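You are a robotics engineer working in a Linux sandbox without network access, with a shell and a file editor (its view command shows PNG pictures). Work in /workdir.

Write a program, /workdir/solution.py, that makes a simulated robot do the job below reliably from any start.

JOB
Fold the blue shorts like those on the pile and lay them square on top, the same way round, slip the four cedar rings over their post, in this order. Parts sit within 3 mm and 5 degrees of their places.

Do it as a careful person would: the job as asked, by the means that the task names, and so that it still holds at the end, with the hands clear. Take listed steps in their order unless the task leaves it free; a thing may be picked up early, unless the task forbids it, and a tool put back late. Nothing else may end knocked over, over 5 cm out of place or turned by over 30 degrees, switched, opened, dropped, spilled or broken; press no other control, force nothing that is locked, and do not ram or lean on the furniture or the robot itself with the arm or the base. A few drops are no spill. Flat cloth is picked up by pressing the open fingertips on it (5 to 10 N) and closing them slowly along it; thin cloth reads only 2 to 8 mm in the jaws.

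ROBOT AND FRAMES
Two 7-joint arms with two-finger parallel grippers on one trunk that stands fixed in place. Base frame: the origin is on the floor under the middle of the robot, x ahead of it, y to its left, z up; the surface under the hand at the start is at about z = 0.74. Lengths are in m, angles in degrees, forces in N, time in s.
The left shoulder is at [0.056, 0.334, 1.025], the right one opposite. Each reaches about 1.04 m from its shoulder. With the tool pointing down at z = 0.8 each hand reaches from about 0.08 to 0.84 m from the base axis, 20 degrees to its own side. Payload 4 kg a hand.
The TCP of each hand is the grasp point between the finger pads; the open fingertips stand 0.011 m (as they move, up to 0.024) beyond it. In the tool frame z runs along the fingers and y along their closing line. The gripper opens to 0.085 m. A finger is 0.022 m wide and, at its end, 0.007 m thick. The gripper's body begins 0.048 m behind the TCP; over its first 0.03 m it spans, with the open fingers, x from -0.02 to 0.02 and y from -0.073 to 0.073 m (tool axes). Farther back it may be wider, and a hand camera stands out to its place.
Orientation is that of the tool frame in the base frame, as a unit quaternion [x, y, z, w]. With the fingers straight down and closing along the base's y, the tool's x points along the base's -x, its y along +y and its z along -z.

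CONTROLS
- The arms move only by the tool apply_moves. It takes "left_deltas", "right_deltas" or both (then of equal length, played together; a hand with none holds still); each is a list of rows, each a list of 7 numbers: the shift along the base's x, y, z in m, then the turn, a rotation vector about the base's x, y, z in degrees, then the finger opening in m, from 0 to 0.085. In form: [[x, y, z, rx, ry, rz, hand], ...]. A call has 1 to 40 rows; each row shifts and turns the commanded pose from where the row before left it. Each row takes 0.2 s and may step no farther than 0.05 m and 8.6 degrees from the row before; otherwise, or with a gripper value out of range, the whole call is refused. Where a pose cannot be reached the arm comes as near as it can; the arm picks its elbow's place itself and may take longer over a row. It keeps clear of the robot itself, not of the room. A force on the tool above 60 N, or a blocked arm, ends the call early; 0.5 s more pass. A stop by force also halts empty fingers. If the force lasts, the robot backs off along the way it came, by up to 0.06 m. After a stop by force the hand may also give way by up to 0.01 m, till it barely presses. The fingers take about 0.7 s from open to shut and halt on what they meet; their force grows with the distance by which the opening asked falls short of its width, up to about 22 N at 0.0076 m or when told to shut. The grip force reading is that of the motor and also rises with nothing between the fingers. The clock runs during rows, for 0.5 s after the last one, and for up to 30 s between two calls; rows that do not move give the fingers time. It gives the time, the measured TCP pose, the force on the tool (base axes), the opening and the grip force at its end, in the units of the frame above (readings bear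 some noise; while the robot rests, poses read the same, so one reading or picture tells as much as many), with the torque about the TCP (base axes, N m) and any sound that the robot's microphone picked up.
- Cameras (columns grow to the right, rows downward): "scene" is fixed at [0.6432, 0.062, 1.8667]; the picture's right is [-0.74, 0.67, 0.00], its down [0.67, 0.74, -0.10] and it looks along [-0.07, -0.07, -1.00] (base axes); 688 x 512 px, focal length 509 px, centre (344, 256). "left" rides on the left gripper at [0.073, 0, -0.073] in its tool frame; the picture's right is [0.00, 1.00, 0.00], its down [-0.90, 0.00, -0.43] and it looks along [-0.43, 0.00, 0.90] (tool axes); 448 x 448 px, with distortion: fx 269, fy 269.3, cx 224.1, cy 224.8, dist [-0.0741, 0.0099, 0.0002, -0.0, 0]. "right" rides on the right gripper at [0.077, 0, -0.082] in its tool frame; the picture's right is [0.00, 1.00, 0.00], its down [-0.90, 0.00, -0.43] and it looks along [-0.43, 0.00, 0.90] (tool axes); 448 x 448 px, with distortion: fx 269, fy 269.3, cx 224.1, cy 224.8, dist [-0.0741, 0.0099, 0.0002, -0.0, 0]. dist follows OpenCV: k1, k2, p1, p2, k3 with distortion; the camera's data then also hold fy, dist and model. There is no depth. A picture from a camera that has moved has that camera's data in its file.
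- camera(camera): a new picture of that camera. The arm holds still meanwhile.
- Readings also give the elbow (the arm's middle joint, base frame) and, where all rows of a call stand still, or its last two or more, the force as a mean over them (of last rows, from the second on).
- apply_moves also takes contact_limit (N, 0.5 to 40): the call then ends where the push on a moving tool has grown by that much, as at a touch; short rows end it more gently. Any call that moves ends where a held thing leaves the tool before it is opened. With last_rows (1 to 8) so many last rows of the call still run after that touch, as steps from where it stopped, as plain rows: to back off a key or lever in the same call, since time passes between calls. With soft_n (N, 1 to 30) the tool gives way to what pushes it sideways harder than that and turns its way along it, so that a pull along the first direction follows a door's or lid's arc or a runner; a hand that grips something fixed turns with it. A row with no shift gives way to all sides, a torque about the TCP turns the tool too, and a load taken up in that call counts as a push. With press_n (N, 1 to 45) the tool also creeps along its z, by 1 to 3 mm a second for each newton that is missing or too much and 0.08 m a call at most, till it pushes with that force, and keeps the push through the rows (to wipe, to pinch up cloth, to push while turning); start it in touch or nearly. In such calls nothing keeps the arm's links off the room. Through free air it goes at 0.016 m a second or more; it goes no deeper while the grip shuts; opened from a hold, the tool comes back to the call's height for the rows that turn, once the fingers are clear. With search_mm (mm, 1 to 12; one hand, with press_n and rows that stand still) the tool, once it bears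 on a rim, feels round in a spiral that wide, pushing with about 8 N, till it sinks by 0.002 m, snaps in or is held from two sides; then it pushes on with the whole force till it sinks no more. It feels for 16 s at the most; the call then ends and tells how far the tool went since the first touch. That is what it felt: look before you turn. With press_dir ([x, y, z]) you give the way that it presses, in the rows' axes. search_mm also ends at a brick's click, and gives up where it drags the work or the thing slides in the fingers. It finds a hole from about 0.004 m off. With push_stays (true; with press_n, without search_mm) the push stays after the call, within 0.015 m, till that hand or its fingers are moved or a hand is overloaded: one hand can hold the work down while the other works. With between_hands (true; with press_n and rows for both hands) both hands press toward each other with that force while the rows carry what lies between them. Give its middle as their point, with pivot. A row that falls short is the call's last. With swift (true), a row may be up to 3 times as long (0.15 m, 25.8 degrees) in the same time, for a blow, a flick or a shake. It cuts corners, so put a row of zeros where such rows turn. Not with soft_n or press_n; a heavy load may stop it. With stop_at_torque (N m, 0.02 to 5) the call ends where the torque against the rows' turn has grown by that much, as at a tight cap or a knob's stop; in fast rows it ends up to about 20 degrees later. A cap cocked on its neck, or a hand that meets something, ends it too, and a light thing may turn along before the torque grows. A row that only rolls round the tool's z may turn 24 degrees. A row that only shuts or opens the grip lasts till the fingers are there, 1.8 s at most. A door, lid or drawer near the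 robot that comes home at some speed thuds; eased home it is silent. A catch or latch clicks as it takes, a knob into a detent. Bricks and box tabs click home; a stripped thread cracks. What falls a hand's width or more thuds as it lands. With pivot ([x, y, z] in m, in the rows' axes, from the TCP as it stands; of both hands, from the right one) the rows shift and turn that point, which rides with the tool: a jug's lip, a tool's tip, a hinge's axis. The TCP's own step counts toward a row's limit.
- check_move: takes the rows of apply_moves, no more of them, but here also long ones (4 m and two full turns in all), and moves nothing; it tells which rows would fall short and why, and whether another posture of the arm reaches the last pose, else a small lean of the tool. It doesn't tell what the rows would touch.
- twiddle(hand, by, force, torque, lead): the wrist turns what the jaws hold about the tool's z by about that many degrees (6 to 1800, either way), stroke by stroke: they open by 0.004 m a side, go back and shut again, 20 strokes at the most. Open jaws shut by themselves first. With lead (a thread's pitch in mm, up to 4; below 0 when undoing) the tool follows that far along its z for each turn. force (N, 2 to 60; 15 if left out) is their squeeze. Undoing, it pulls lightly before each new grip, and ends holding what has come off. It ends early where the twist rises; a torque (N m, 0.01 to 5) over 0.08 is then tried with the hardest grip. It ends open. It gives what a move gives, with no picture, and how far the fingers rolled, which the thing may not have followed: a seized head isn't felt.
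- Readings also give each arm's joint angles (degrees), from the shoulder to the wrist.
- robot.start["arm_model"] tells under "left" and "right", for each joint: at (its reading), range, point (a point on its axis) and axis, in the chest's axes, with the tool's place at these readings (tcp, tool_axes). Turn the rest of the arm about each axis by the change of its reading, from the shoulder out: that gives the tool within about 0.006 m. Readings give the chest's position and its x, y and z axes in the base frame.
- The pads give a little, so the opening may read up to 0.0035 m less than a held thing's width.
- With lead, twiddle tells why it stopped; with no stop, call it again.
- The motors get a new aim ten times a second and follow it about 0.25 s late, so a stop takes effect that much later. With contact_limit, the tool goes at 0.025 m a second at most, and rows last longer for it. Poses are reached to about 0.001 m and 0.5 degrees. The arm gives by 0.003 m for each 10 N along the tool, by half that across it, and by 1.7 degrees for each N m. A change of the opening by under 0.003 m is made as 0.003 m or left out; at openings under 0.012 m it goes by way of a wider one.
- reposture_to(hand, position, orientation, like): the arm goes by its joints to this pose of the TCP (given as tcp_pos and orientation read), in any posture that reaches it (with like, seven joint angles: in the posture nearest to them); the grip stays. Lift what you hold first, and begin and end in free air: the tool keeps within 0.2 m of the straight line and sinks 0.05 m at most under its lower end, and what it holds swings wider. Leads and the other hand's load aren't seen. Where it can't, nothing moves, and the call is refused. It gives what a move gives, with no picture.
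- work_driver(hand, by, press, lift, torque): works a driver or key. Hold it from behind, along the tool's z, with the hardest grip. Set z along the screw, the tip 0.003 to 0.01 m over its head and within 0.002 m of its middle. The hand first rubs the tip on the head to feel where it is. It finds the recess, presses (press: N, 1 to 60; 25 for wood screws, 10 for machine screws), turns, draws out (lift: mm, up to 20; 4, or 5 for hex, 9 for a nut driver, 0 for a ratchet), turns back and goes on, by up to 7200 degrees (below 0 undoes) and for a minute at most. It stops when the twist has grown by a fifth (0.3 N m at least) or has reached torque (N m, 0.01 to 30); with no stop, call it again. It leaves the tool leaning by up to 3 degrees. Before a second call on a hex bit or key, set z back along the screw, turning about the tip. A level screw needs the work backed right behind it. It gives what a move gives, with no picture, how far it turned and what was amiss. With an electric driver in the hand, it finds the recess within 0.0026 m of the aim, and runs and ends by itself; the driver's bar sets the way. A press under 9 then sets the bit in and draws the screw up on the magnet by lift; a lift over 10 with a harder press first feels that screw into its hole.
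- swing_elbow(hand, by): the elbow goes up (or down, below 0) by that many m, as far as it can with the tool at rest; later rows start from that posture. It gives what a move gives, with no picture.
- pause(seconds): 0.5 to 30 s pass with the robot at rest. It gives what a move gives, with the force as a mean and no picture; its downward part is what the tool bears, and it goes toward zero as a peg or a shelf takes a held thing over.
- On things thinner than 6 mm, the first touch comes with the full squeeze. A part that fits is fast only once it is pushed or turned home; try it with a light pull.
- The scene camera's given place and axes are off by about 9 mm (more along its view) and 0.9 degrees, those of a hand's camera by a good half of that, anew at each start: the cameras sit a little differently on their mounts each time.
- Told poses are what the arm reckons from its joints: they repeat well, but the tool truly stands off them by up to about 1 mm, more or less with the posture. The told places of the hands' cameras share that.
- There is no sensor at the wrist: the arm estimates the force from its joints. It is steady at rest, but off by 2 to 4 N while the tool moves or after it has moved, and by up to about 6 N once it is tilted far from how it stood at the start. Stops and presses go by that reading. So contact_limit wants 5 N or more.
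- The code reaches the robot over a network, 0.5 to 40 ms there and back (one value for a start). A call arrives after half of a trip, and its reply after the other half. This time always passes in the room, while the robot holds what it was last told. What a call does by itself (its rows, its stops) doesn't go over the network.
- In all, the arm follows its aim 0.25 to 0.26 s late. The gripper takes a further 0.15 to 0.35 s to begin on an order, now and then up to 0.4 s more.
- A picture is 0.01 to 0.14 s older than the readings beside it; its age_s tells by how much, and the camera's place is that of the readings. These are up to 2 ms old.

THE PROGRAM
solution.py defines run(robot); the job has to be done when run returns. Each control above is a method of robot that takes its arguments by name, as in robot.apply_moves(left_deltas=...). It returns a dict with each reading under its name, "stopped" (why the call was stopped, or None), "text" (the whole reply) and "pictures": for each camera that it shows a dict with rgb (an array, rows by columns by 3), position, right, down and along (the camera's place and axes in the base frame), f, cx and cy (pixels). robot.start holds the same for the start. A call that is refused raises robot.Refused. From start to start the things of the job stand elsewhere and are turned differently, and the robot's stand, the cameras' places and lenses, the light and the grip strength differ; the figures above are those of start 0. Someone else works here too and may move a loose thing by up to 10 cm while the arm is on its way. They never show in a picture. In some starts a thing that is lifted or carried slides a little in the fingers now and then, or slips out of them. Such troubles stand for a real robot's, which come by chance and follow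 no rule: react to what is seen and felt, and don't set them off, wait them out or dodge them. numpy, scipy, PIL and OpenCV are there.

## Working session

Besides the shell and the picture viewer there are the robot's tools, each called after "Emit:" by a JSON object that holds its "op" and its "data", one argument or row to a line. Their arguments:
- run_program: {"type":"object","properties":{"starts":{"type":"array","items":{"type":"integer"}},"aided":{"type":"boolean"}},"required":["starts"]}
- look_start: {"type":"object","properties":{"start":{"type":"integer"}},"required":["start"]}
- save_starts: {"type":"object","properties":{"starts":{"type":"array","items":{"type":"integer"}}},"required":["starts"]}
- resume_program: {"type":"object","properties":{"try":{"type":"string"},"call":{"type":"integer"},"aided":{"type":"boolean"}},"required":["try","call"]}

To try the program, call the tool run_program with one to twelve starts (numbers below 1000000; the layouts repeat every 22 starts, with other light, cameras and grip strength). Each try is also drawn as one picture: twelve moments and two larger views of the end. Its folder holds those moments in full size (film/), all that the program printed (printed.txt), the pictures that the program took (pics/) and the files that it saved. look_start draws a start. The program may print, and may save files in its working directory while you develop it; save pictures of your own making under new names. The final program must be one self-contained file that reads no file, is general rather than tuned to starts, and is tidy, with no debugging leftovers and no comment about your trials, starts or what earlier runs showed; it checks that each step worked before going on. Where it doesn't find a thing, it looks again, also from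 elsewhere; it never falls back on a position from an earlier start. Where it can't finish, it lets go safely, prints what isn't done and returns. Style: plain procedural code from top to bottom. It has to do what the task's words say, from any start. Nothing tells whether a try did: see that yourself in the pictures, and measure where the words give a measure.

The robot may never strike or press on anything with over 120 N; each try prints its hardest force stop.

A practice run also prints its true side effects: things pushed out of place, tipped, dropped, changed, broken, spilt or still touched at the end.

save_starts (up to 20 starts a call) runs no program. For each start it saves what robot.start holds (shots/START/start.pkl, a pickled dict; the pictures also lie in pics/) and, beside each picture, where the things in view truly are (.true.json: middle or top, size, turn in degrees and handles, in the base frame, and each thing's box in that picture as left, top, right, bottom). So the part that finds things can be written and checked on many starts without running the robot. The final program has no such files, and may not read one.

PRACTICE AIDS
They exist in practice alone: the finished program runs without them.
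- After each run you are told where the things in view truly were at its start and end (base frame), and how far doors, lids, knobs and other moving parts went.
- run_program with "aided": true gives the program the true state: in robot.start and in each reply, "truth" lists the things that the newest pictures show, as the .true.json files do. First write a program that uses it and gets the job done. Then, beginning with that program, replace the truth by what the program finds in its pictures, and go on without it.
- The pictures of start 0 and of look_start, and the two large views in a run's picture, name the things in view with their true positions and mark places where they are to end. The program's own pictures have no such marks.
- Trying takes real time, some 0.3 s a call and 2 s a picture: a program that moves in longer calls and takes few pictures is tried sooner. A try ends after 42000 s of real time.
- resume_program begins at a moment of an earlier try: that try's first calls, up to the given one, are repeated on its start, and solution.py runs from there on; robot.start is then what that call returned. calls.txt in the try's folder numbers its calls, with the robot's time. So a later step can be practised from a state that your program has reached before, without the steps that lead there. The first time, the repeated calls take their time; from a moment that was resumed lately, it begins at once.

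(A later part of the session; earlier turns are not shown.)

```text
truly, at the start (base frame, m): blue shorts middle [0.687, -0.011, 0.766], its own corners (two of the hem, then the upper outer ends) [[0.717, 0.064, 0.741], [0.719, -0.112, 0.741], [0.683, 0.0, 0.761], [0.713, 0.009, 0.768]], the middle of its top edge [0.73, 0.06, 0.764], 21% lying open; ring post middle [0.757, 0.383, 0.782], turned -147.0 degrees; cedar ring middle [0.489, 0.226, 0.747], turned -121.0 degrees; cedar ring middle [0.625, 0.482, 0.747], turned -3.0 degrees; cedar ring middle [0.537, -0.319, 0.747], turned -75.0 degrees; cedar ring middle [0.492, -0.492, 0.747], turned 117.0 degrees
truly, at the end (base frame, m): blue shorts middle [0.687, -0.011, 0.766], its own corners (two of the hem, then the upper outer ends) [[0.717, 0.064, 0.741], [0.719, -0.112, 0.741], [0.683, 0.0, 0.761], [0.713, 0.009, 0.768]], the middle of its top edge [0.73, 0.06, 0.764], 21% lying open; ring post middle [0.757, 0.383, 0.782], turned -147.0 degrees; cedar ring middle [0.489, 0.226, 0.747], turned -121.0 degrees; cedar ring middle [0.625, 0.482, 0.747], turned -3.0 degrees; cedar ring middle [0.537, -0.319, 0.747], turned -75.0 degrees; cedar ring middle [0.492, -0.492, 0.747], turned 117.0 degrees
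int 6, 7 at its end (1 is at the shoulder); short by 0.022 m and 8.0 degrees)']
sep 0.628742722502534
   TRUTH {'own_corners': [[0.717, 0.064, 0.741], [0.719, -0.112, 0.741], [0.683, 0.0, 0.761], [0.713, 0.009, 0.768]], 'neck': [0.73, 0.06, 0.764], 'lies_open': 0.21, 'top_z': 0.82}
body side -0.05564970717134886
[pressed] t=35.5 real=120 l:[0.483, 0.382, 1.038] F[2.7, 1.6, 0.5] g0.0495 r:[0.57, -0.27, 1.026] F[1.0, -0.6, 2.4] g0.0495
     ['left hand out of reach, approached as far as the arm can: row 1 (row 1: joint 6, 7 at its end (1 is at the shoulder); short by 0.038 m and 6.0 degrees)']
[pinched] t=36.7 real=123 l:[0.484, 0.381, 1.036] F[2.4, 1.1, -0.2] g0.0363 r:[0.579, -0.246, 1.006] F[0.3, -0.3, 2.2] g0.0367
     ['left hand out of reach, approached as far as the arm can: row 1 (row 1: joint 6, 7 at its end (1 is at the shoulder); short by 0.036 m and 5.0 degrees)']
[hang] t=40.0 real=134 l:[0.658, 0.137, 0.932] F[0.5, 0.8, -0.1] g0.0 r:[0.416, -0.019, 0.934] F[1.8, 0.8, 1.7] g0.0
     ['right hand out of reach, approached as far as the arm can: row 10 (row 10: the arm would meet the other arm; short by 0.022 m and 5.0 degrees)']
   TRUTH {'own_corners': [[0.717, 0.064, 0.741], [0.719, -0.112, 0.741], [0.683, 0.0, 0.761], [0.713, 0.009, 0.768]], 'neck': [0.73, 0.06, 0.764], 'lies_open': 0.21, 'top_z': 0.82}
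[laid] t=45.6 real=153 l:[0.896, 0.377, 1.235] F[-0.1, 3.8, -0.2] g0.0 r:[0.583, 0.357, 1.217] F[1.0, -0.2, 3.9] g0.0
     ['right hand out of reach, approached as far as the arm can: row 11 (row 11: the arm would meet the other arm; short by 0.03 m and 4.0 degrees)']
   TRUTH {'own_corners': [[0.717, 0.064, 0.741], [0.719, -0.112, 0.741], [0.683, 0.0, 0.761], [0.713, 0.009, 0.768]], 'neck': [0.73, 0.06, 0.764], 'lies_open': 0.21, 'top_z': 0.82}
Traceback (most recent call last):
  File "solution.py", line 250, in run
    I=ipair(p,N,O); pinch({'left':(I,head(I-N)+90)},op=.085,depth=.001,hover=.03); go('left',pos('left')+[0,0,.03])
  File "solution.py", line 205, in ipair
    L=np.arange(.3,.5,.002); ends=[L[np.nonzero(blue(p,N+L[:,None]*a+b*s))[0][-1]] for s in (-.09,.09)]; e=min(ends)-.022
                                     ~~~~~~~~~~~~~~~~~~~~~~~~~~~~~~~~~~~~~~~~^^^^
IndexError: index -1 is out of bounds for axis 0 with size 0

start 165: the program crashed; ended at 132 s after 48 calls; force stops 1, the hardest at 74 N; side effects: garden shorts is still touched; picture: runs/015_start165/film.png
truly, at the start (base frame, m): blue shorts middle [0.687, -0.011, 0.766], its own corners (two of the hem, then the upper outer ends) [[0.717, 0.064, 0.741], [0.719, -0.112, 0.741], [0.683, 0.0, 0.761], [0.713, 0.009, 0.768]], the middle of its top edge [0.73, 0.06, 0.764], 21% lying open; ring post middle [0.757, 0.383, 0.782], turned -147.0 degrees; cedar ring middle [0.489, 0.226, 0.747], turned -121.0 degrees; cedar ring middle [0.625, 0.482, 0.747], turned -3.0 degrees; cedar ring middle [0.537, -0.319, 0.747], turned -75.0 degrees; cedar ring middle [0.492, -0.492, 0.747], turned 117.0 degrees
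truly, at the end (base frame, m): blue shorts middle [0.59, 0.148, 0.757], its own corners (two of the hem, then the upper outer ends) [[0.531, 0.321, 0.759], [0.637, 0.099, 0.743], [0.624, 0.16, 0.747], [0.595, -0.127, 0.75]], the middle of its top edge [0.676, -0.014, 0.747], 30% lying open; ring post middle [0.754, 0.397, 0.782], turned -148.0 degrees; cedar ring middle [0.484, 0.219, 0.747], turned -135.0 degrees; cedar ring middle [0.625, 0.482, 0.747], turned -3.0 degrees; cedar ring middle [0.526, -0.33, 0.747], turned -73.0 degrees; cedar ring middle [0.492, -0.492, 0.747], turned 117.0 degrees; folded shorts middle [0.829, -0.415, 0.764], turned -100.0 degrees; folded shorts middle [0.825, -0.407, 0.748], turned -102.0 degrees
.809] F[-0.1, 0.5, 0.9] g0.0331
     ['left hand out of reach, approached as far as the arm can: row 1 (row 1: the arm would meet the other arm; short by 0.031 m and 1.0 degrees)']
[up] t=94.8 real=2375 l:[0.72, 0.142, 1.25] F[1.3, -1.9, 0.8] g0.0 r:[0.719, -0.14, 1.251] F[1.0, 0.3, 2.1] g0.0
[taut] t=100.9 real=2388 l:[0.72, 0.28, 1.249] F[0.7, -1.8, -0.8] g0.0 r:[0.72, -0.281, 1.25] F[1.6, 0.9, 1.3] g0.0
sep 0.5408012927945155
   TRUTH {'own_corners': [[0.628, -0.179, 0.747], [0.838, -0.332, 0.779], [0.734, -0.151, 0.763], [0.709, -0.259, 0.784]], 'neck': [0.702, -0.277, 0.767], 'lies_open': 0.26, 'top_z': 0.81}
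body side 0.08416341938166963
[pressed] t=115.1 real=2533 l:[0.701, -0.144, 0.82] F[1.4, -0.5, 0.5] g0.0408 r:[0.686, -0.274, 0.814] F[0.6, 0.5, 2.0] g0.0412
     ['left hand out of reach, approached as far as the arm can: row 19 (row 19: the arm would meet the other arm; short by 0.025 m and 1.0 degrees)']
[pinched] t=116.2 real=2558 l:[0.714, -0.167, 0.77] F[0.4, -0.8, 4.2] g0.0 r:[0.689, -0.276, 0.774] F[0.0, -1.8, 14.9] g0.006
[hang] t=117.5 real=2611 l:[0.713, -0.167, 0.894] F[2.6, -2.3, 0.9] g0.0 r:[0.686, -0.274, 0.889] F[-0.7, 1.1, 0.6] g0.0048
     ['stopped in row 3 (left hand): the held thing left the tool; the commanded pose is now the measured one']
   TRUTH {'own_corners': [[0.627, -0.179, 0.746], [0.827, -0.324, 0.776], [0.733, -0.152, 0.745], [0.693, -0.273, 0.864]], 'neck': [0.701, -0.277, 0.75], 'lies_open': 0.25, 'top_z': 0.881}
[laid] t=127.5 real=2878 l:[0.898, -0.122, 0.783] F[0.5, -1.1, 2.0] g0.0 r:[0.594, -0.119, 0.775] F[2.0, 2.7, 4.2] g0.004
   TRUTH {'own_corners': [[0.531, 0.321, 0.759], [0.637, 0.099, 0.743], [0.624, 0.16, 0.747], [0.595, -0.127, 0.75]], 'neck': [0.676, -0.014, 0.747], 'lies_open': 0.3, 'top_z': 0.79}
Traceback (most recent call last):
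  File "solution.py", line 250, in run
    I=ipair(p,N,O); pinch({'left':(I,head(I-N)+90)},op=.085,depth=.001,hover=.03); go('left',pos('left')+[0,0,.03])
  File "solution.py", line 205, in ipair
    L=np.arange(.3,.5,.002); ends=[L[np.nonzero(blue(p,N+L[:,None]*a+b*s))[0][-1]] for s in (-.09,.09)]; e=min(ends)-.022
                                     ~~~~~~~~~~~~~~~~~~~~~~~~~~~~~~~~~~~~~~~~^^^^
IndexError: index -1 is out of bounds for axis 0 with size 0

start 187: the program ran to its end; ended at 108 s after 48 calls; force stops 0; side effects: none; picture: runs/015_start187/film.png
truly, at the start (base frame, m): blue shorts middle [0.687, -0.011, 0.766], its own corners (two of the hem, then the upper outer ends) [[0.717, 0.064, 0.741], [0.719, -0.112, 0.741], [0.683, 0.0, 0.761], [0.713, 0.009, 0.768]], the middle of its top edge [0.73, 0.059, 0.764], 21% lying open; ring post middle [0.757, 0.383, 0.782], turned -147.0 degrees; cedar ring middle [0.489, 0.225, 0.747], turned -121.0 degrees; cedar ring middle [0.625, 0.481, 0.747], turned -3.0 degrees; cedar ring middle [0.537, -0.319, 0.747], turned -75.0 degrees; cedar ring middle [0.492, -0.492, 0.747], turned 117.0 degrees
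truly, at the end (base frame, m): blue shorts middle [0.851, -0.377, 0.797], its own corners (two of the hem, then the upper outer ends) [[0.905, -0.367, 0.773], [0.885, -0.447, 0.774], [0.902, -0.435, 0.796], [0.924, -0.367, 0.785]], the middle of its top edge [0.849, -0.361, 0.8], 20% lying open; ring post middle [0.763, 0.373, 0.782], turned -162.0 degrees; cedar ring middle [0.489, 0.225, 0.747], turned -121.0 degrees; cedar ring middle [0.625, 0.481, 0.747], turned -3.0 degrees; cedar ring middle [0.537, -0.319, 0.747], turned -75.0 degrees; cedar ring middle [0.492, -0.492, 0.747], turned 117.0 degrees
8, 'top_z': 1.254}
[laid] t=46.6 real=1590 l:[0.904, -0.118, 0.77] F[1.4, -0.7, 1.2] g0.0027 r:[0.58, -0.112, 0.776] F[0.9, 0.8, 0.4] g0.0
     ['stopped in row 19 (right hand): the held thing left the tool; the commanded pose is now the measured one']
   TRUTH {'own_corners': [[0.937, 0.328, 0.741], [0.551, 0.301, 0.742], [0.656, -0.077, 0.752], [0.931, -0.127, 0.759]], 'neck': [0.83, -0.061, 0.742], 'lies_open': 0.72, 'top_z': 0.802}
[pressed] t=56.9 real=1664 l:[0.922, 0.312, 0.767] F[0.6, -1.5, 3.3] g0.0402 r:[0.913, -0.106, 0.768] F[0.1, 1.4, 4.1] g0.0402
[pinched] t=59.5 real=1816 l:[0.919, 0.309, 0.768] F[1.2, -4.8, 5.3] g0.0039 r:[0.911, -0.101, 0.769] F[-0.5, 5.2, 5.4] g0.0066
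   TRUTH {'own_corners': [[0.741, 0.303, 0.748], [0.551, 0.301, 0.742], [0.654, -0.078, 0.751], [0.766, -0.12, 0.762]], 'neck': [0.823, -0.065, 0.742], 'lies_open': 0.49, 'top_z': 0.801}
[wiped] t=73.9 real=2075 l:[0.771, 0.243, 0.838] F[2.5, -0.7, 0.4] g0.0059 r:[0.754, -0.12, 0.843] F[-0.9, 0.8, 1.2] g0.0059
     ['right hand out of reach, approached as far as the arm can: row 12 (row 12: joint 4 at its end (1 is at the shoulder); short by 0.026 m and 0.0 degrees)']
   TRUTH {'own_corners': [[0.741, 0.303, 0.748], [0.551, 0.301, 0.742], [0.654, -0.078, 0.751], [0.766, -0.12, 0.762]], 'neck': [0.823, -0.065, 0.742], 'lies_open': 0.49, 'top_z': 0.801}
half waist 0.11889175749394908 chirality 0.1969759777204388
  sweep margin 5.584595525229102
[pressed] t=82.2 real=2126 l:[0.359, 0.46, 0.98] F[1.3, -0.2, 1.9] g0.0 r:[0.715, -0.084, 0.762] F[0.0, 1.1, 6.1] g0.0714
[swept] t=85.6 real=2223 l:[0.359, 0.46, 0.98] F[1.5, -0.2, 1.7] g0.0 r:[0.707, -0.057, 0.769] F[-0.5, -2.0, 11.2] g0.0066
[hang] t=90.1 real=2316 l:[0.36, 0.46, 0.98] F[2.8, -1.4, 1.4] g0.0 r:[0.949, -0.402, 1.228] F[1.5, 2.0, -3.8] g0.0059
   TRUTH {'own_corners': [[0.915, -0.369, 0.786], [0.886, -0.447, 0.774], [0.982, -0.467, 1.211], [1.008, -0.381, 1.222]], 'neck': [1.009, -0.394, 1.134], 'lies_open': 0.1, 'top_z': 1.228}
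   TRUTH {'own_corners': [[0.905, -0.367, 0.773], [0.884, -0.447, 0.774], [0.686, -0.41, 0.972], [0.702, -0.335, 0.976]], 'neck': [0.716, -0.324, 0.911], 'lies_open': 0.28, 'top_z': 1.006}
[onpile] t=99.3 real=2588 l:[0.41, 0.313, 0.987] F[0.5, -0.1, 0.2] g0.0 r:[0.927, -0.395, 0.811] F[-4.6, 2.4, 1.9] g0.0051
   TRUTH {'own_corners': [[0.905, -0.367, 0.773], [0.885, -0.447, 0.774], [0.902, -0.435, 0.796], [0.924, -0.367, 0.785]], 'neck': [0.849, -0.361, 0.8], 'lies_open': 0.2, 'top_z': 0.846}

start 209: the program crashed; ended at 162 s after 47 calls; force stops 0; side effects: none; picture: runs/015_start209/film.png
truly, at the start (base frame, m): blue shorts middle [0.687, -0.011, 0.766], its own corners (two of the hem, then the upper outer ends) [[0.717, 0.064, 0.741], [0.719, -0.112, 0.741], [0.683, 0.0, 0.761], [0.713, 0.009, 0.768]], the middle of its top edge [0.73, 0.059, 0.764], 21% lying open; ring post middle [0.757, 0.383, 0.782], turned -147.0 degrees; cedar ring middle [0.489, 0.225, 0.747], turned -121.0 degrees; cedar ring middle [0.625, 0.481, 0.747], turned -3.0 degrees; cedar ring middle [0.537, -0.319, 0.747], turned -75.0 degrees; cedar ring middle [0.492, -0.492, 0.747], turned 117.0 degrees
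truly, at the end (base frame, m): blue shorts middle [0.577, 0.141, 0.768], its own corners (two of the hem, then the upper outer ends) [[0.536, 0.277, 0.741], [0.519, 0.25, 0.741], [0.516, 0.205, 0.766], [0.657, 0.153, 0.741]], the middle of its top edge [0.623, 0.15, 0.741], 27% lying open; ring post middle [0.757, 0.383, 0.782], turned -147.0 degrees; cedar ring middle [0.487, 0.222, 0.747], turned -124.0 degrees; cedar ring middle [0.625, 0.481, 0.747], turned -3.0 degrees; cedar ring middle [0.475, -0.362, 0.747], turned -72.0 degrees; cedar ring middle [0.492, -0.492, 0.747], turned 117.0 degrees
1.2] g0.0
sep 0.5403000892379012
   TRUTH {'own_corners': [[0.717, 0.064, 0.741], [0.719, -0.112, 0.741], [0.683, 0.0, 0.761], [0.713, 0.009, 0.768]], 'neck': [0.73, 0.059, 0.764], 'lies_open': 0.21, 'top_z': 0.819}
body side -0.05469188088612771
[pressed] t=147.4 real=800 l:[0.666, 0.099, 0.836] F[0.7, -1.6, -1.1] g0.0412 r:[0.649, -0.027, 0.834] F[1.1, -1.3, -0.1] g0.0412
     ['left hand out of reach, approached as far as the arm can: row 14 (row 14: joint 1 at its end (1 is at the shoulder); short by 0.006 m and 0.0 degrees)']
[pinched] t=148.6 real=843 l:[0.668, 0.102, 0.835] F[2.4, 0.7, -1.5] g0.0265 r:[0.664, -0.009, 0.812] F[-0.7, -6.7, 1.3] g0.0272
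     ['left hand out of reach, approached as far as the arm can: row 1 (row 1: joint 1 at its end (1 is at the shoulder); short by 0.033 m and 2.0 degrees)']
[hang] t=149.8 real=894 l:[0.671, 0.103, 0.84] F[4.8, 1.5, 2.3] g0.0 r:[0.658, -0.006, 0.82] F[1.1, -7.9, 1.6] g0.0015
     ['left hand out of reach, approached as far as the arm can: row 1 (row 1: joint 1 at its end (1 is at the shoulder); short by 0.009 m and 6.0 degrees)']
   TRUTH {'own_corners': [[0.717, 0.067, 0.741], [0.719, -0.112, 0.741], [0.683, 0.003, 0.761], [0.712, 0.019, 0.763]], 'neck': [0.738, 0.069, 0.762], 'lies_open': 0.22, 'top_z': 0.815}
[laid] t=157.2 real=1318 l:[0.895, 0.133, 1.004] F[0.7, -3.2, -1.4] g0.0 r:[0.592, 0.123, 0.993] F[0.4, -1.3, -1.6] g0.0015
     ['left hand out of reach, approached as far as the arm can: row 21 (row 21: joint 1 at its end (1 is at the shoulder); short by 0.024 m and 1.0 degrees)']
   TRUTH {'own_corners': [[0.536, 0.277, 0.741], [0.519, 0.25, 0.741], [0.516, 0.205, 0.766], [0.657, 0.153, 0.741]], 'neck': [0.623, 0.15, 0.741], 'lies_open': 0.27, 'top_z': 0.851}
Traceback (most recent call last):
  File "solution.py", line 246, in run
    I=ipair(p,N,O); sweep2('right',N,I-N,[1,0,0],bite=bite-.005,tilt=3); pinch({'left':(I,head(I-N)+90)},op=.085,depth=.001,hover=.03); centre_lay()
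  File "solution.py", line 205, in ipair
    L=np.arange(.3,.5,.002); ends=[L[np.nonzero(blue(p,N+L[:,None]*a+b*s))[0][-1]] for s in (-.09,.09)]; e=min(ends)-.022
                                     ~~~~~~~~~~~~~~~~~~~~~~~~~~~~~~~~~~~~~~~~^^^^
IndexError: index -1 is out of bounds for axis 0 with size 0

start 231: the program ran to its end; ended at 113 s after 53 calls; force stops 0; side effects: none; picture: runs/015_start231/film.png
truly, at the start (base frame, m): blue shorts middle [0.687, -0.011, 0.766], its own corners (two of the hem, then the upper outer ends) [[0.717, 0.064, 0.741], [0.719, -0.112, 0.741], [0.683, 0.0, 0.761], [0.713, 0.009, 0.768]], the middle of its top edge [0.73, 0.06, 0.764], 21% lying open; ring post middle [0.757, 0.383, 0.782], turned -147.0 degrees; cedar ring middle [0.489, 0.226, 0.747], turned -121.0 degrees; cedar ring middle [0.625, 0.482, 0.747], turned -3.0 degrees; cedar ring middle [0.537, -0.319, 0.747], turned -75.0 degrees; cedar ring middle [0.492, -0.492, 0.747], turned 117.0 degrees
truly, at the end (base frame, m): blue shorts middle [0.681, -0.07, 0.757], its own corners (two of the hem, then the upper outer ends) [[0.886, -0.071, 0.753], [0.554, -0.033, 0.742], [0.754, -0.174, 0.753], [0.718, -0.24, 0.793]], the middle of its top edge [0.809, -0.119, 0.768], 33% lying open; ring post middle [0.757, 0.383, 0.782], turned -147.0 degrees; cedar ring middle [0.48, 0.221, 0.747], turned -136.0 degrees; cedar ring middle [0.625, 0.482, 0.747], turned -3.0 degrees; cedar ring middle [0.537, -0.319, 0.747], turned -75.0 degrees; cedar ring middle [0.492, -0.492, 0.747], turned 117.0 degrees
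:[0.744, 0.299, 0.766] F[-1.5, 0.8, 2.4] g0.0 r:[0.593, -0.119, 0.774] F[0.5, -0.5, 0.7] g0.0036
   TRUTH {'own_corners': [[1.014, 0.322, 0.754], [0.536, 0.124, 0.742], [0.904, -0.133, 0.761], [0.937, -0.139, 0.75]], 'neck': [0.771, -0.141, 0.75], 'lies_open': 0.66, 'top_z': 0.781}
   !! out of reach right [ 0.783 -0.123  0.81 ] -0.2839396148422879
[pressed] t=68.0 real=2094 l:[0.744, 0.299, 0.794] F[-1.1, 0.5, 0.1] g0.0 r:[0.784, -0.132, 0.767] F[-0.6, -0.5, 7.0] g0.0508
[pinched] t=70.1 real=2161 l:[0.744, 0.299, 0.794] F[-0.5, 0.8, -0.1] g0.0 r:[0.786, -0.133, 0.769] F[2.0, 1.3, 10.1] g0.0053
[hang] t=74.0 real=2261 l:[0.519, 0.305, 1.07] F[0.1, 1.1, 0.2] g0.0 r:[0.515, -0.121, 1.011] F[-0.1, -0.7, -0.6] g0.0048
   TRUTH {'own_corners': [[0.862, -0.079, 0.752], [0.554, -0.032, 0.742], [0.53, -0.211, 0.924], [0.455, -0.212, 0.871]], 'neck': [0.512, -0.139, 0.999], 'lies_open': 0.35, 'top_z': 1.011}
[folded] t=76.6 real=2324 l:[0.78, 0.306, 0.778] F[-0.4, -0.1, -1.5] g0.0 r:[0.781, -0.12, 0.782] F[0.2, -1.3, 7.1] g0.0053
   TRUTH {'own_corners': [[0.886, -0.071, 0.753], [0.554, -0.033, 0.742], [0.755, -0.175, 0.754], [0.718, -0.245, 0.746]], 'neck': [0.804, -0.13, 0.769], 'lies_open': 0.33, 'top_z': 0.804}
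half waist 0.10638256436089523 chirality 0.13117152585704173
  sweep margin 4.125990486796254
[pressed] t=87.4 real=2452 l:[0.361, 0.46, 0.981] F[1.0, -0.6, -1.6] g0.0504 r:[0.737, -0.217, 0.775] F[3.3, -3.0, 14.6] g0.052
[swept] t=89.8 real=2514 l:[0.361, 0.46, 0.981] F[0.7, -0.6, -1.7] g0.0504 r:[0.717, -0.196, 0.767] F[0.7, -4.4, 19.4] g0.0244
[hang] t=91.8 real=2593 l:[0.361, 0.46, 0.981] F[0.7, 0.0, -0.7] g0.0504 r:[0.712, -0.154, 1.002] F[1.0, -1.6, 1.5] g0.0
     ['stopped in row 7 (right hand): the held thing left the tool; the commanded pose is now the measured one']
   TRUTH {'own_corners': [[0.886, -0.071, 0.753], [0.554, -0.033, 0.742], [0.754, -0.174, 0.753], [0.718, -0.24, 0.793]], 'neck': [0.809, -0.119, 0.768], 'lies_open': 0.33, 'top_z': 0.804}
   TRUTH {'own_corners': [[0.886, -0.071, 0.753], [0.554, -0.033, 0.742], [0.754, -0.174, 0.753], [0.718, -0.24, 0.793]], 'neck': [0.809, -0.119, 0.768], 'lies_open': 0.33, 'top_z': 0.804}
[onpile] t=102.9 real=2650 l:[0.411, 0.315, 0.987] F[-0.2, 1.2, 0.0] g0.0504 r:[0.948, -0.4, 0.808] F[1.2, -1.0, 0.5] g0.0
   TRUTH {'own_corners': [[0.886, -0.071, 0.753], [0.554, -0.033, 0.742], [0.754, -0.174, 0.753], [0.718, -0.24, 0.793]], 'neck': [0.809, -0.119, 0.768], 'lies_open': 0.33, 'top_z': 0.804}

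start 253: the program ran to its end; ended at 219 s after 74 calls; force stops 0; side effects: none; picture: runs/015_start253/film.png
truly, at the start (base frame, m): blue shorts middle [0.687, -0.011, 0.766], its own corners (two of the hem, then the upper outer ends) [[0.717, 0.064, 0.741], [0.719, -0.112, 0.741], [0.683, 0.0, 0.761], [0.713, 0.009, 0.768]], the middle of its top edge [0.73, 0.06, 0.764], 21% lying open; ring post middle [0.757, 0.383, 0.782], turned -147.0 degrees; cedar ring middle [0.489, 0.226, 0.747], turned -121.0 degrees; cedar ring middle [0.625, 0.482, 0.747], turned -3.0 degrees; cedar ring middle [0.537, -0.319, 0.747], turned -75.0 degrees; cedar ring middle [0.492, -0.492, 0.747], turned 117.0 degrees
truly, at the end (base frame, m): blue shorts middle [0.821, -0.46, 0.769], its own corners (two of the hem, then the upper outer ends) [[0.839, -0.378, 0.741], [0.832, -0.481, 0.747], [0.815, -0.449, 0.757], [0.847, -0.433, 0.763]], the middle of its top edge [0.861, -0.382, 0.765], 21% lying open; ring post middle [0.757, 0.383, 0.782], turned -147.0 degrees; cedar ring middle [0.489, 0.226, 0.747], turned -121.0 degrees; cedar ring middle [0.625, 0.482, 0.747], turned -3.0 degrees; cedar ring middle [0.537, -0.319, 0.747], turned -75.0 degrees; cedar ring middle [0.492, -0.492, 0.747], turned 117.0 degrees
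65]], 'neck': [0.731, 0.062, 0.765], 'lies_open': 0.21, 'top_z': 0.815}
half waist 0.06571529502330486 chirality 0.0011265915333528356
[pressed] t=185.9 real=1498 l:[0.665, 0.107, 0.831] F[-0.8, -0.2, -0.1] g0.0475 r:[0.665, -0.012, 0.825] F[-0.1, 1.0, -2.1] g0.0473
     ['left hand out of reach, approached as far as the arm can: row 15 (row 15: joint 1 at its end (1 is at the shoulder); short by 0.035 m and 1.0 degrees)', 'right hand out of reach, approached as far as the arm can: row 15 (row 15: the arm would meet the other arm; short by 0.01 m and 0.0 degrees)']
[pinched] t=191.3 real=1642 l:[0.666, 0.106, 0.831] F[0.2, -0.1, 0.4] g0.0336 r:[0.671, -0.004, 0.811] F[-0.4, 0.0, -1.1] g0.0331
     ['left hand out of reach, approached as far as the arm can: row 1 (row 1: joint 1 at its end (1 is at the shoulder); short by 0.031 m and 1.0 degrees)', 'right hand out of reach, approached as far as the arm can: row 1 (row 1: the arm would meet the other arm; short by 0.009 m and 0.0 degrees)']
[hang] t=193.8 real=1667 l:[0.665, 0.181, 1.116] F[0.7, 0.0, 0.3] g0.0 r:[0.671, 0.076, 1.141] F[-0.7, 1.1, -0.6] g0.0
     ['left hand out of reach, approached as far as the arm can: row 8 (row 8: joint 1 at its end (1 is at the shoulder); short by 0.026 m and 1.0 degrees)']
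   TRUTH {'own_corners': [[0.717, 0.065, 0.741], [0.719, -0.112, 0.741], [0.683, 0.001, 0.761], [0.712, 0.01, 0.765]], 'neck': [0.731, 0.062, 0.765], 'lies_open': 0.21, 'top_z': 0.815}
[packet] t=194.5 real=1671 l:[0.676, 0.178, 1.12] F[1.0, 0.5, -0.1] g0.0 r:[0.699, 0.061, 1.149] F[-0.9, 0.8, -0.1] g0.0
     ['left hand out of reach, approached as far as the arm can: row 1 (row 1: joint 1 at its end (1 is at the shoulder); short by 0.025 m and 4.0 degrees)']
   TRUTH {'own_corners': [[0.717, 0.065, 0.741], [0.719, -0.112, 0.741], [0.683, 0.001, 0.761], [0.712, 0.01, 0.765]], 'neck': [0.731, 0.062, 0.765], 'lies_open': 0.21, 'top_z': 0.815}
[pressed] t=205.1 real=1788 l:[0.36, 0.46, 0.981] F[0.6, 0.3, -0.2] g0.0504 r:[0.707, -0.089, 0.77] F[-2.0, -0.7, 12.9] g0.0504
[pinched] t=206.2 real=1885 l:[0.36, 0.46, 0.981] F[0.6, 0.3, -0.4] g0.0504 r:[0.707, -0.091, 0.773] F[-1.3, 3.3, 24.8] g0.0161
[slid] t=210.6 real=2126 l:[0.36, 0.46, 0.98] F[1.4, 0.6, -0.8] g0.0504 r:[0.839, -0.551, 0.799] F[-4.4, 6.6, 12.5] g0.0096
   TRUTH {'own_corners': [[0.839, -0.378, 0.741], [0.832, -0.481, 0.747], [0.815, -0.449, 0.757], [0.847, -0.433, 0.763]], 'neck': [0.861, -0.382, 0.765], 'lies_open': 0.21, 'top_z': 0.823}
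```

```bash
cd /workdir; ls; ls src; ls runs | tail -30; cat show.py; cat util.py
```

```text
fake.py
lay.py
mk.sh
mont.py
pics
runs
shots
show.py
solution.py
src
start0
tab.py
util.py
v
base0.py
base1.py
base2.py
e1.py
e2.py
e3.py
e4.py
e5.py
e6.py
e7.py
e8.py
e9.py
003_start21
004_start21
005_start11
006_start11
006_start9
007_start11
008_start11
009_start11
010_start11
011_start11
012_start11
013_start11
014_start11
014_start33
015_start11
015_start121
015_start143
015_start165
015_start187
015_start209
015_start231
015_start253
015_start33
015_start55
015_start77
015_start99
import sys,glob,os
from util import *
from PIL import ImageDraw
# usage: show.py run cols size cx cy half z spec...   (spec: NNN prefix; 'o' suffix = ortho)
def show(run,specs,cols=3,size=500,c=(.7,0),half=.4,z=.745,gamma=.8):
    T=[]
    for sp in specs:
        r=run
        if ':' in sp: r,sp=sp.split(':'); r=glob.glob(f'/workdir/runs/{r}*')[0]
        o=sp.endswith('o'); f=sorted(glob.glob(f"{r}/pics/{int(sp.rstrip('o')):03d}_*.png"))[0]
        p=loadpic(f)
        im=ortho(p,c,half,2*half/size,z) if o else cv2.resize(p['rgb'],(size,size*p['rgb'].shape[0]//p['rgb'].shape[1]),interpolation=cv2.INTER_AREA)
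        t=np.zeros((size,size,3),np.uint8); t[:im.shape[0],:im.shape[1]]=im[:size,:size]
        t=(255*(t/255.)**gamma).astype(np.uint8)
        cv2.putText(t,r.split('/')[-1][:12]+' '+os.path.basename(f)[:5],(3,14),0,.45,(255,0,0),1); T.append(t)
    cols=min(cols,len(T))
    while len(T)%cols: T.append(T[0]*0)
    Image.fromarray(np.vstack([np.hstack(T[i:i+cols]) for i in range(0,len(T),cols)])).save('/workdir/v/a.png')
def last(): return sorted(glob.glob('/workdir/runs/*'))[-1]
def auto(run=None,**kw):
    run=run or last(); sp=[]
    for f in sorted(glob.glob(run+'/pics/*.png')):
        b=os.path.basename(f)
        if b.startswith('000'): continue
        sp.append(b[:3]+('o' if 'scene' in b else ''))
    show(run,sp[kw.pop('skip',0):],**kw)
import numpy as np, cv2, pickle, json
from PIL import Image
def load(s): return pickle.load(open(f'/workdir/shots/{s}/start.pkl','rb'))
def loadpic(path):
    p=json.load(open(path.replace('.png','.json')))
    p={k:(np.array(v) if isinstance(v,list) else v) for k,v in p.items()}
    p['rgb']=np.array(Image.open(path).convert('RGB'))
    return p
def project(p,P):
    d=np.asarray(P,float)-p['position']
    z=d@p['along']; x=d@p['right']/z; y=d@p['down']/z
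    if 'dist' in p:
        k1,k2,p1,p2,k3=p['dist']; r=x*x+y*y; g=1+k1*r+k2*r*r+k3*r**3
        x,y=x*g+2*p1*x*y+p2*(r+2*x*x), y*g+p1*(r+2*y*y)+2*p2*x*y
    return np.stack([p['cx']+p['f']*x,p['cy']+p.get('fy',p['f'])*y],-1)
def ortho(p,c,half,res,z,yaw=0):
    # up = +x (turned by yaw), left = +y
    n=int(round(2*half/res)); a=half-(np.arange(n)+.5)*res
    X,Y=np.meshgrid(a,a,indexing='ij')
    cs,sn=np.cos(np.radians(yaw)),np.sin(np.radians(yaw))
    P=np.stack([c[0]+cs*X-sn*Y,c[1]+sn*X+cs*Y,np.full_like(X,z)],-1)
    uv=project(p,P).astype(np.float32)-0.5
    return cv2.remap(p['rgb'],uv[...,0],uv[...,1],cv2.INTER_CUBIC)
```

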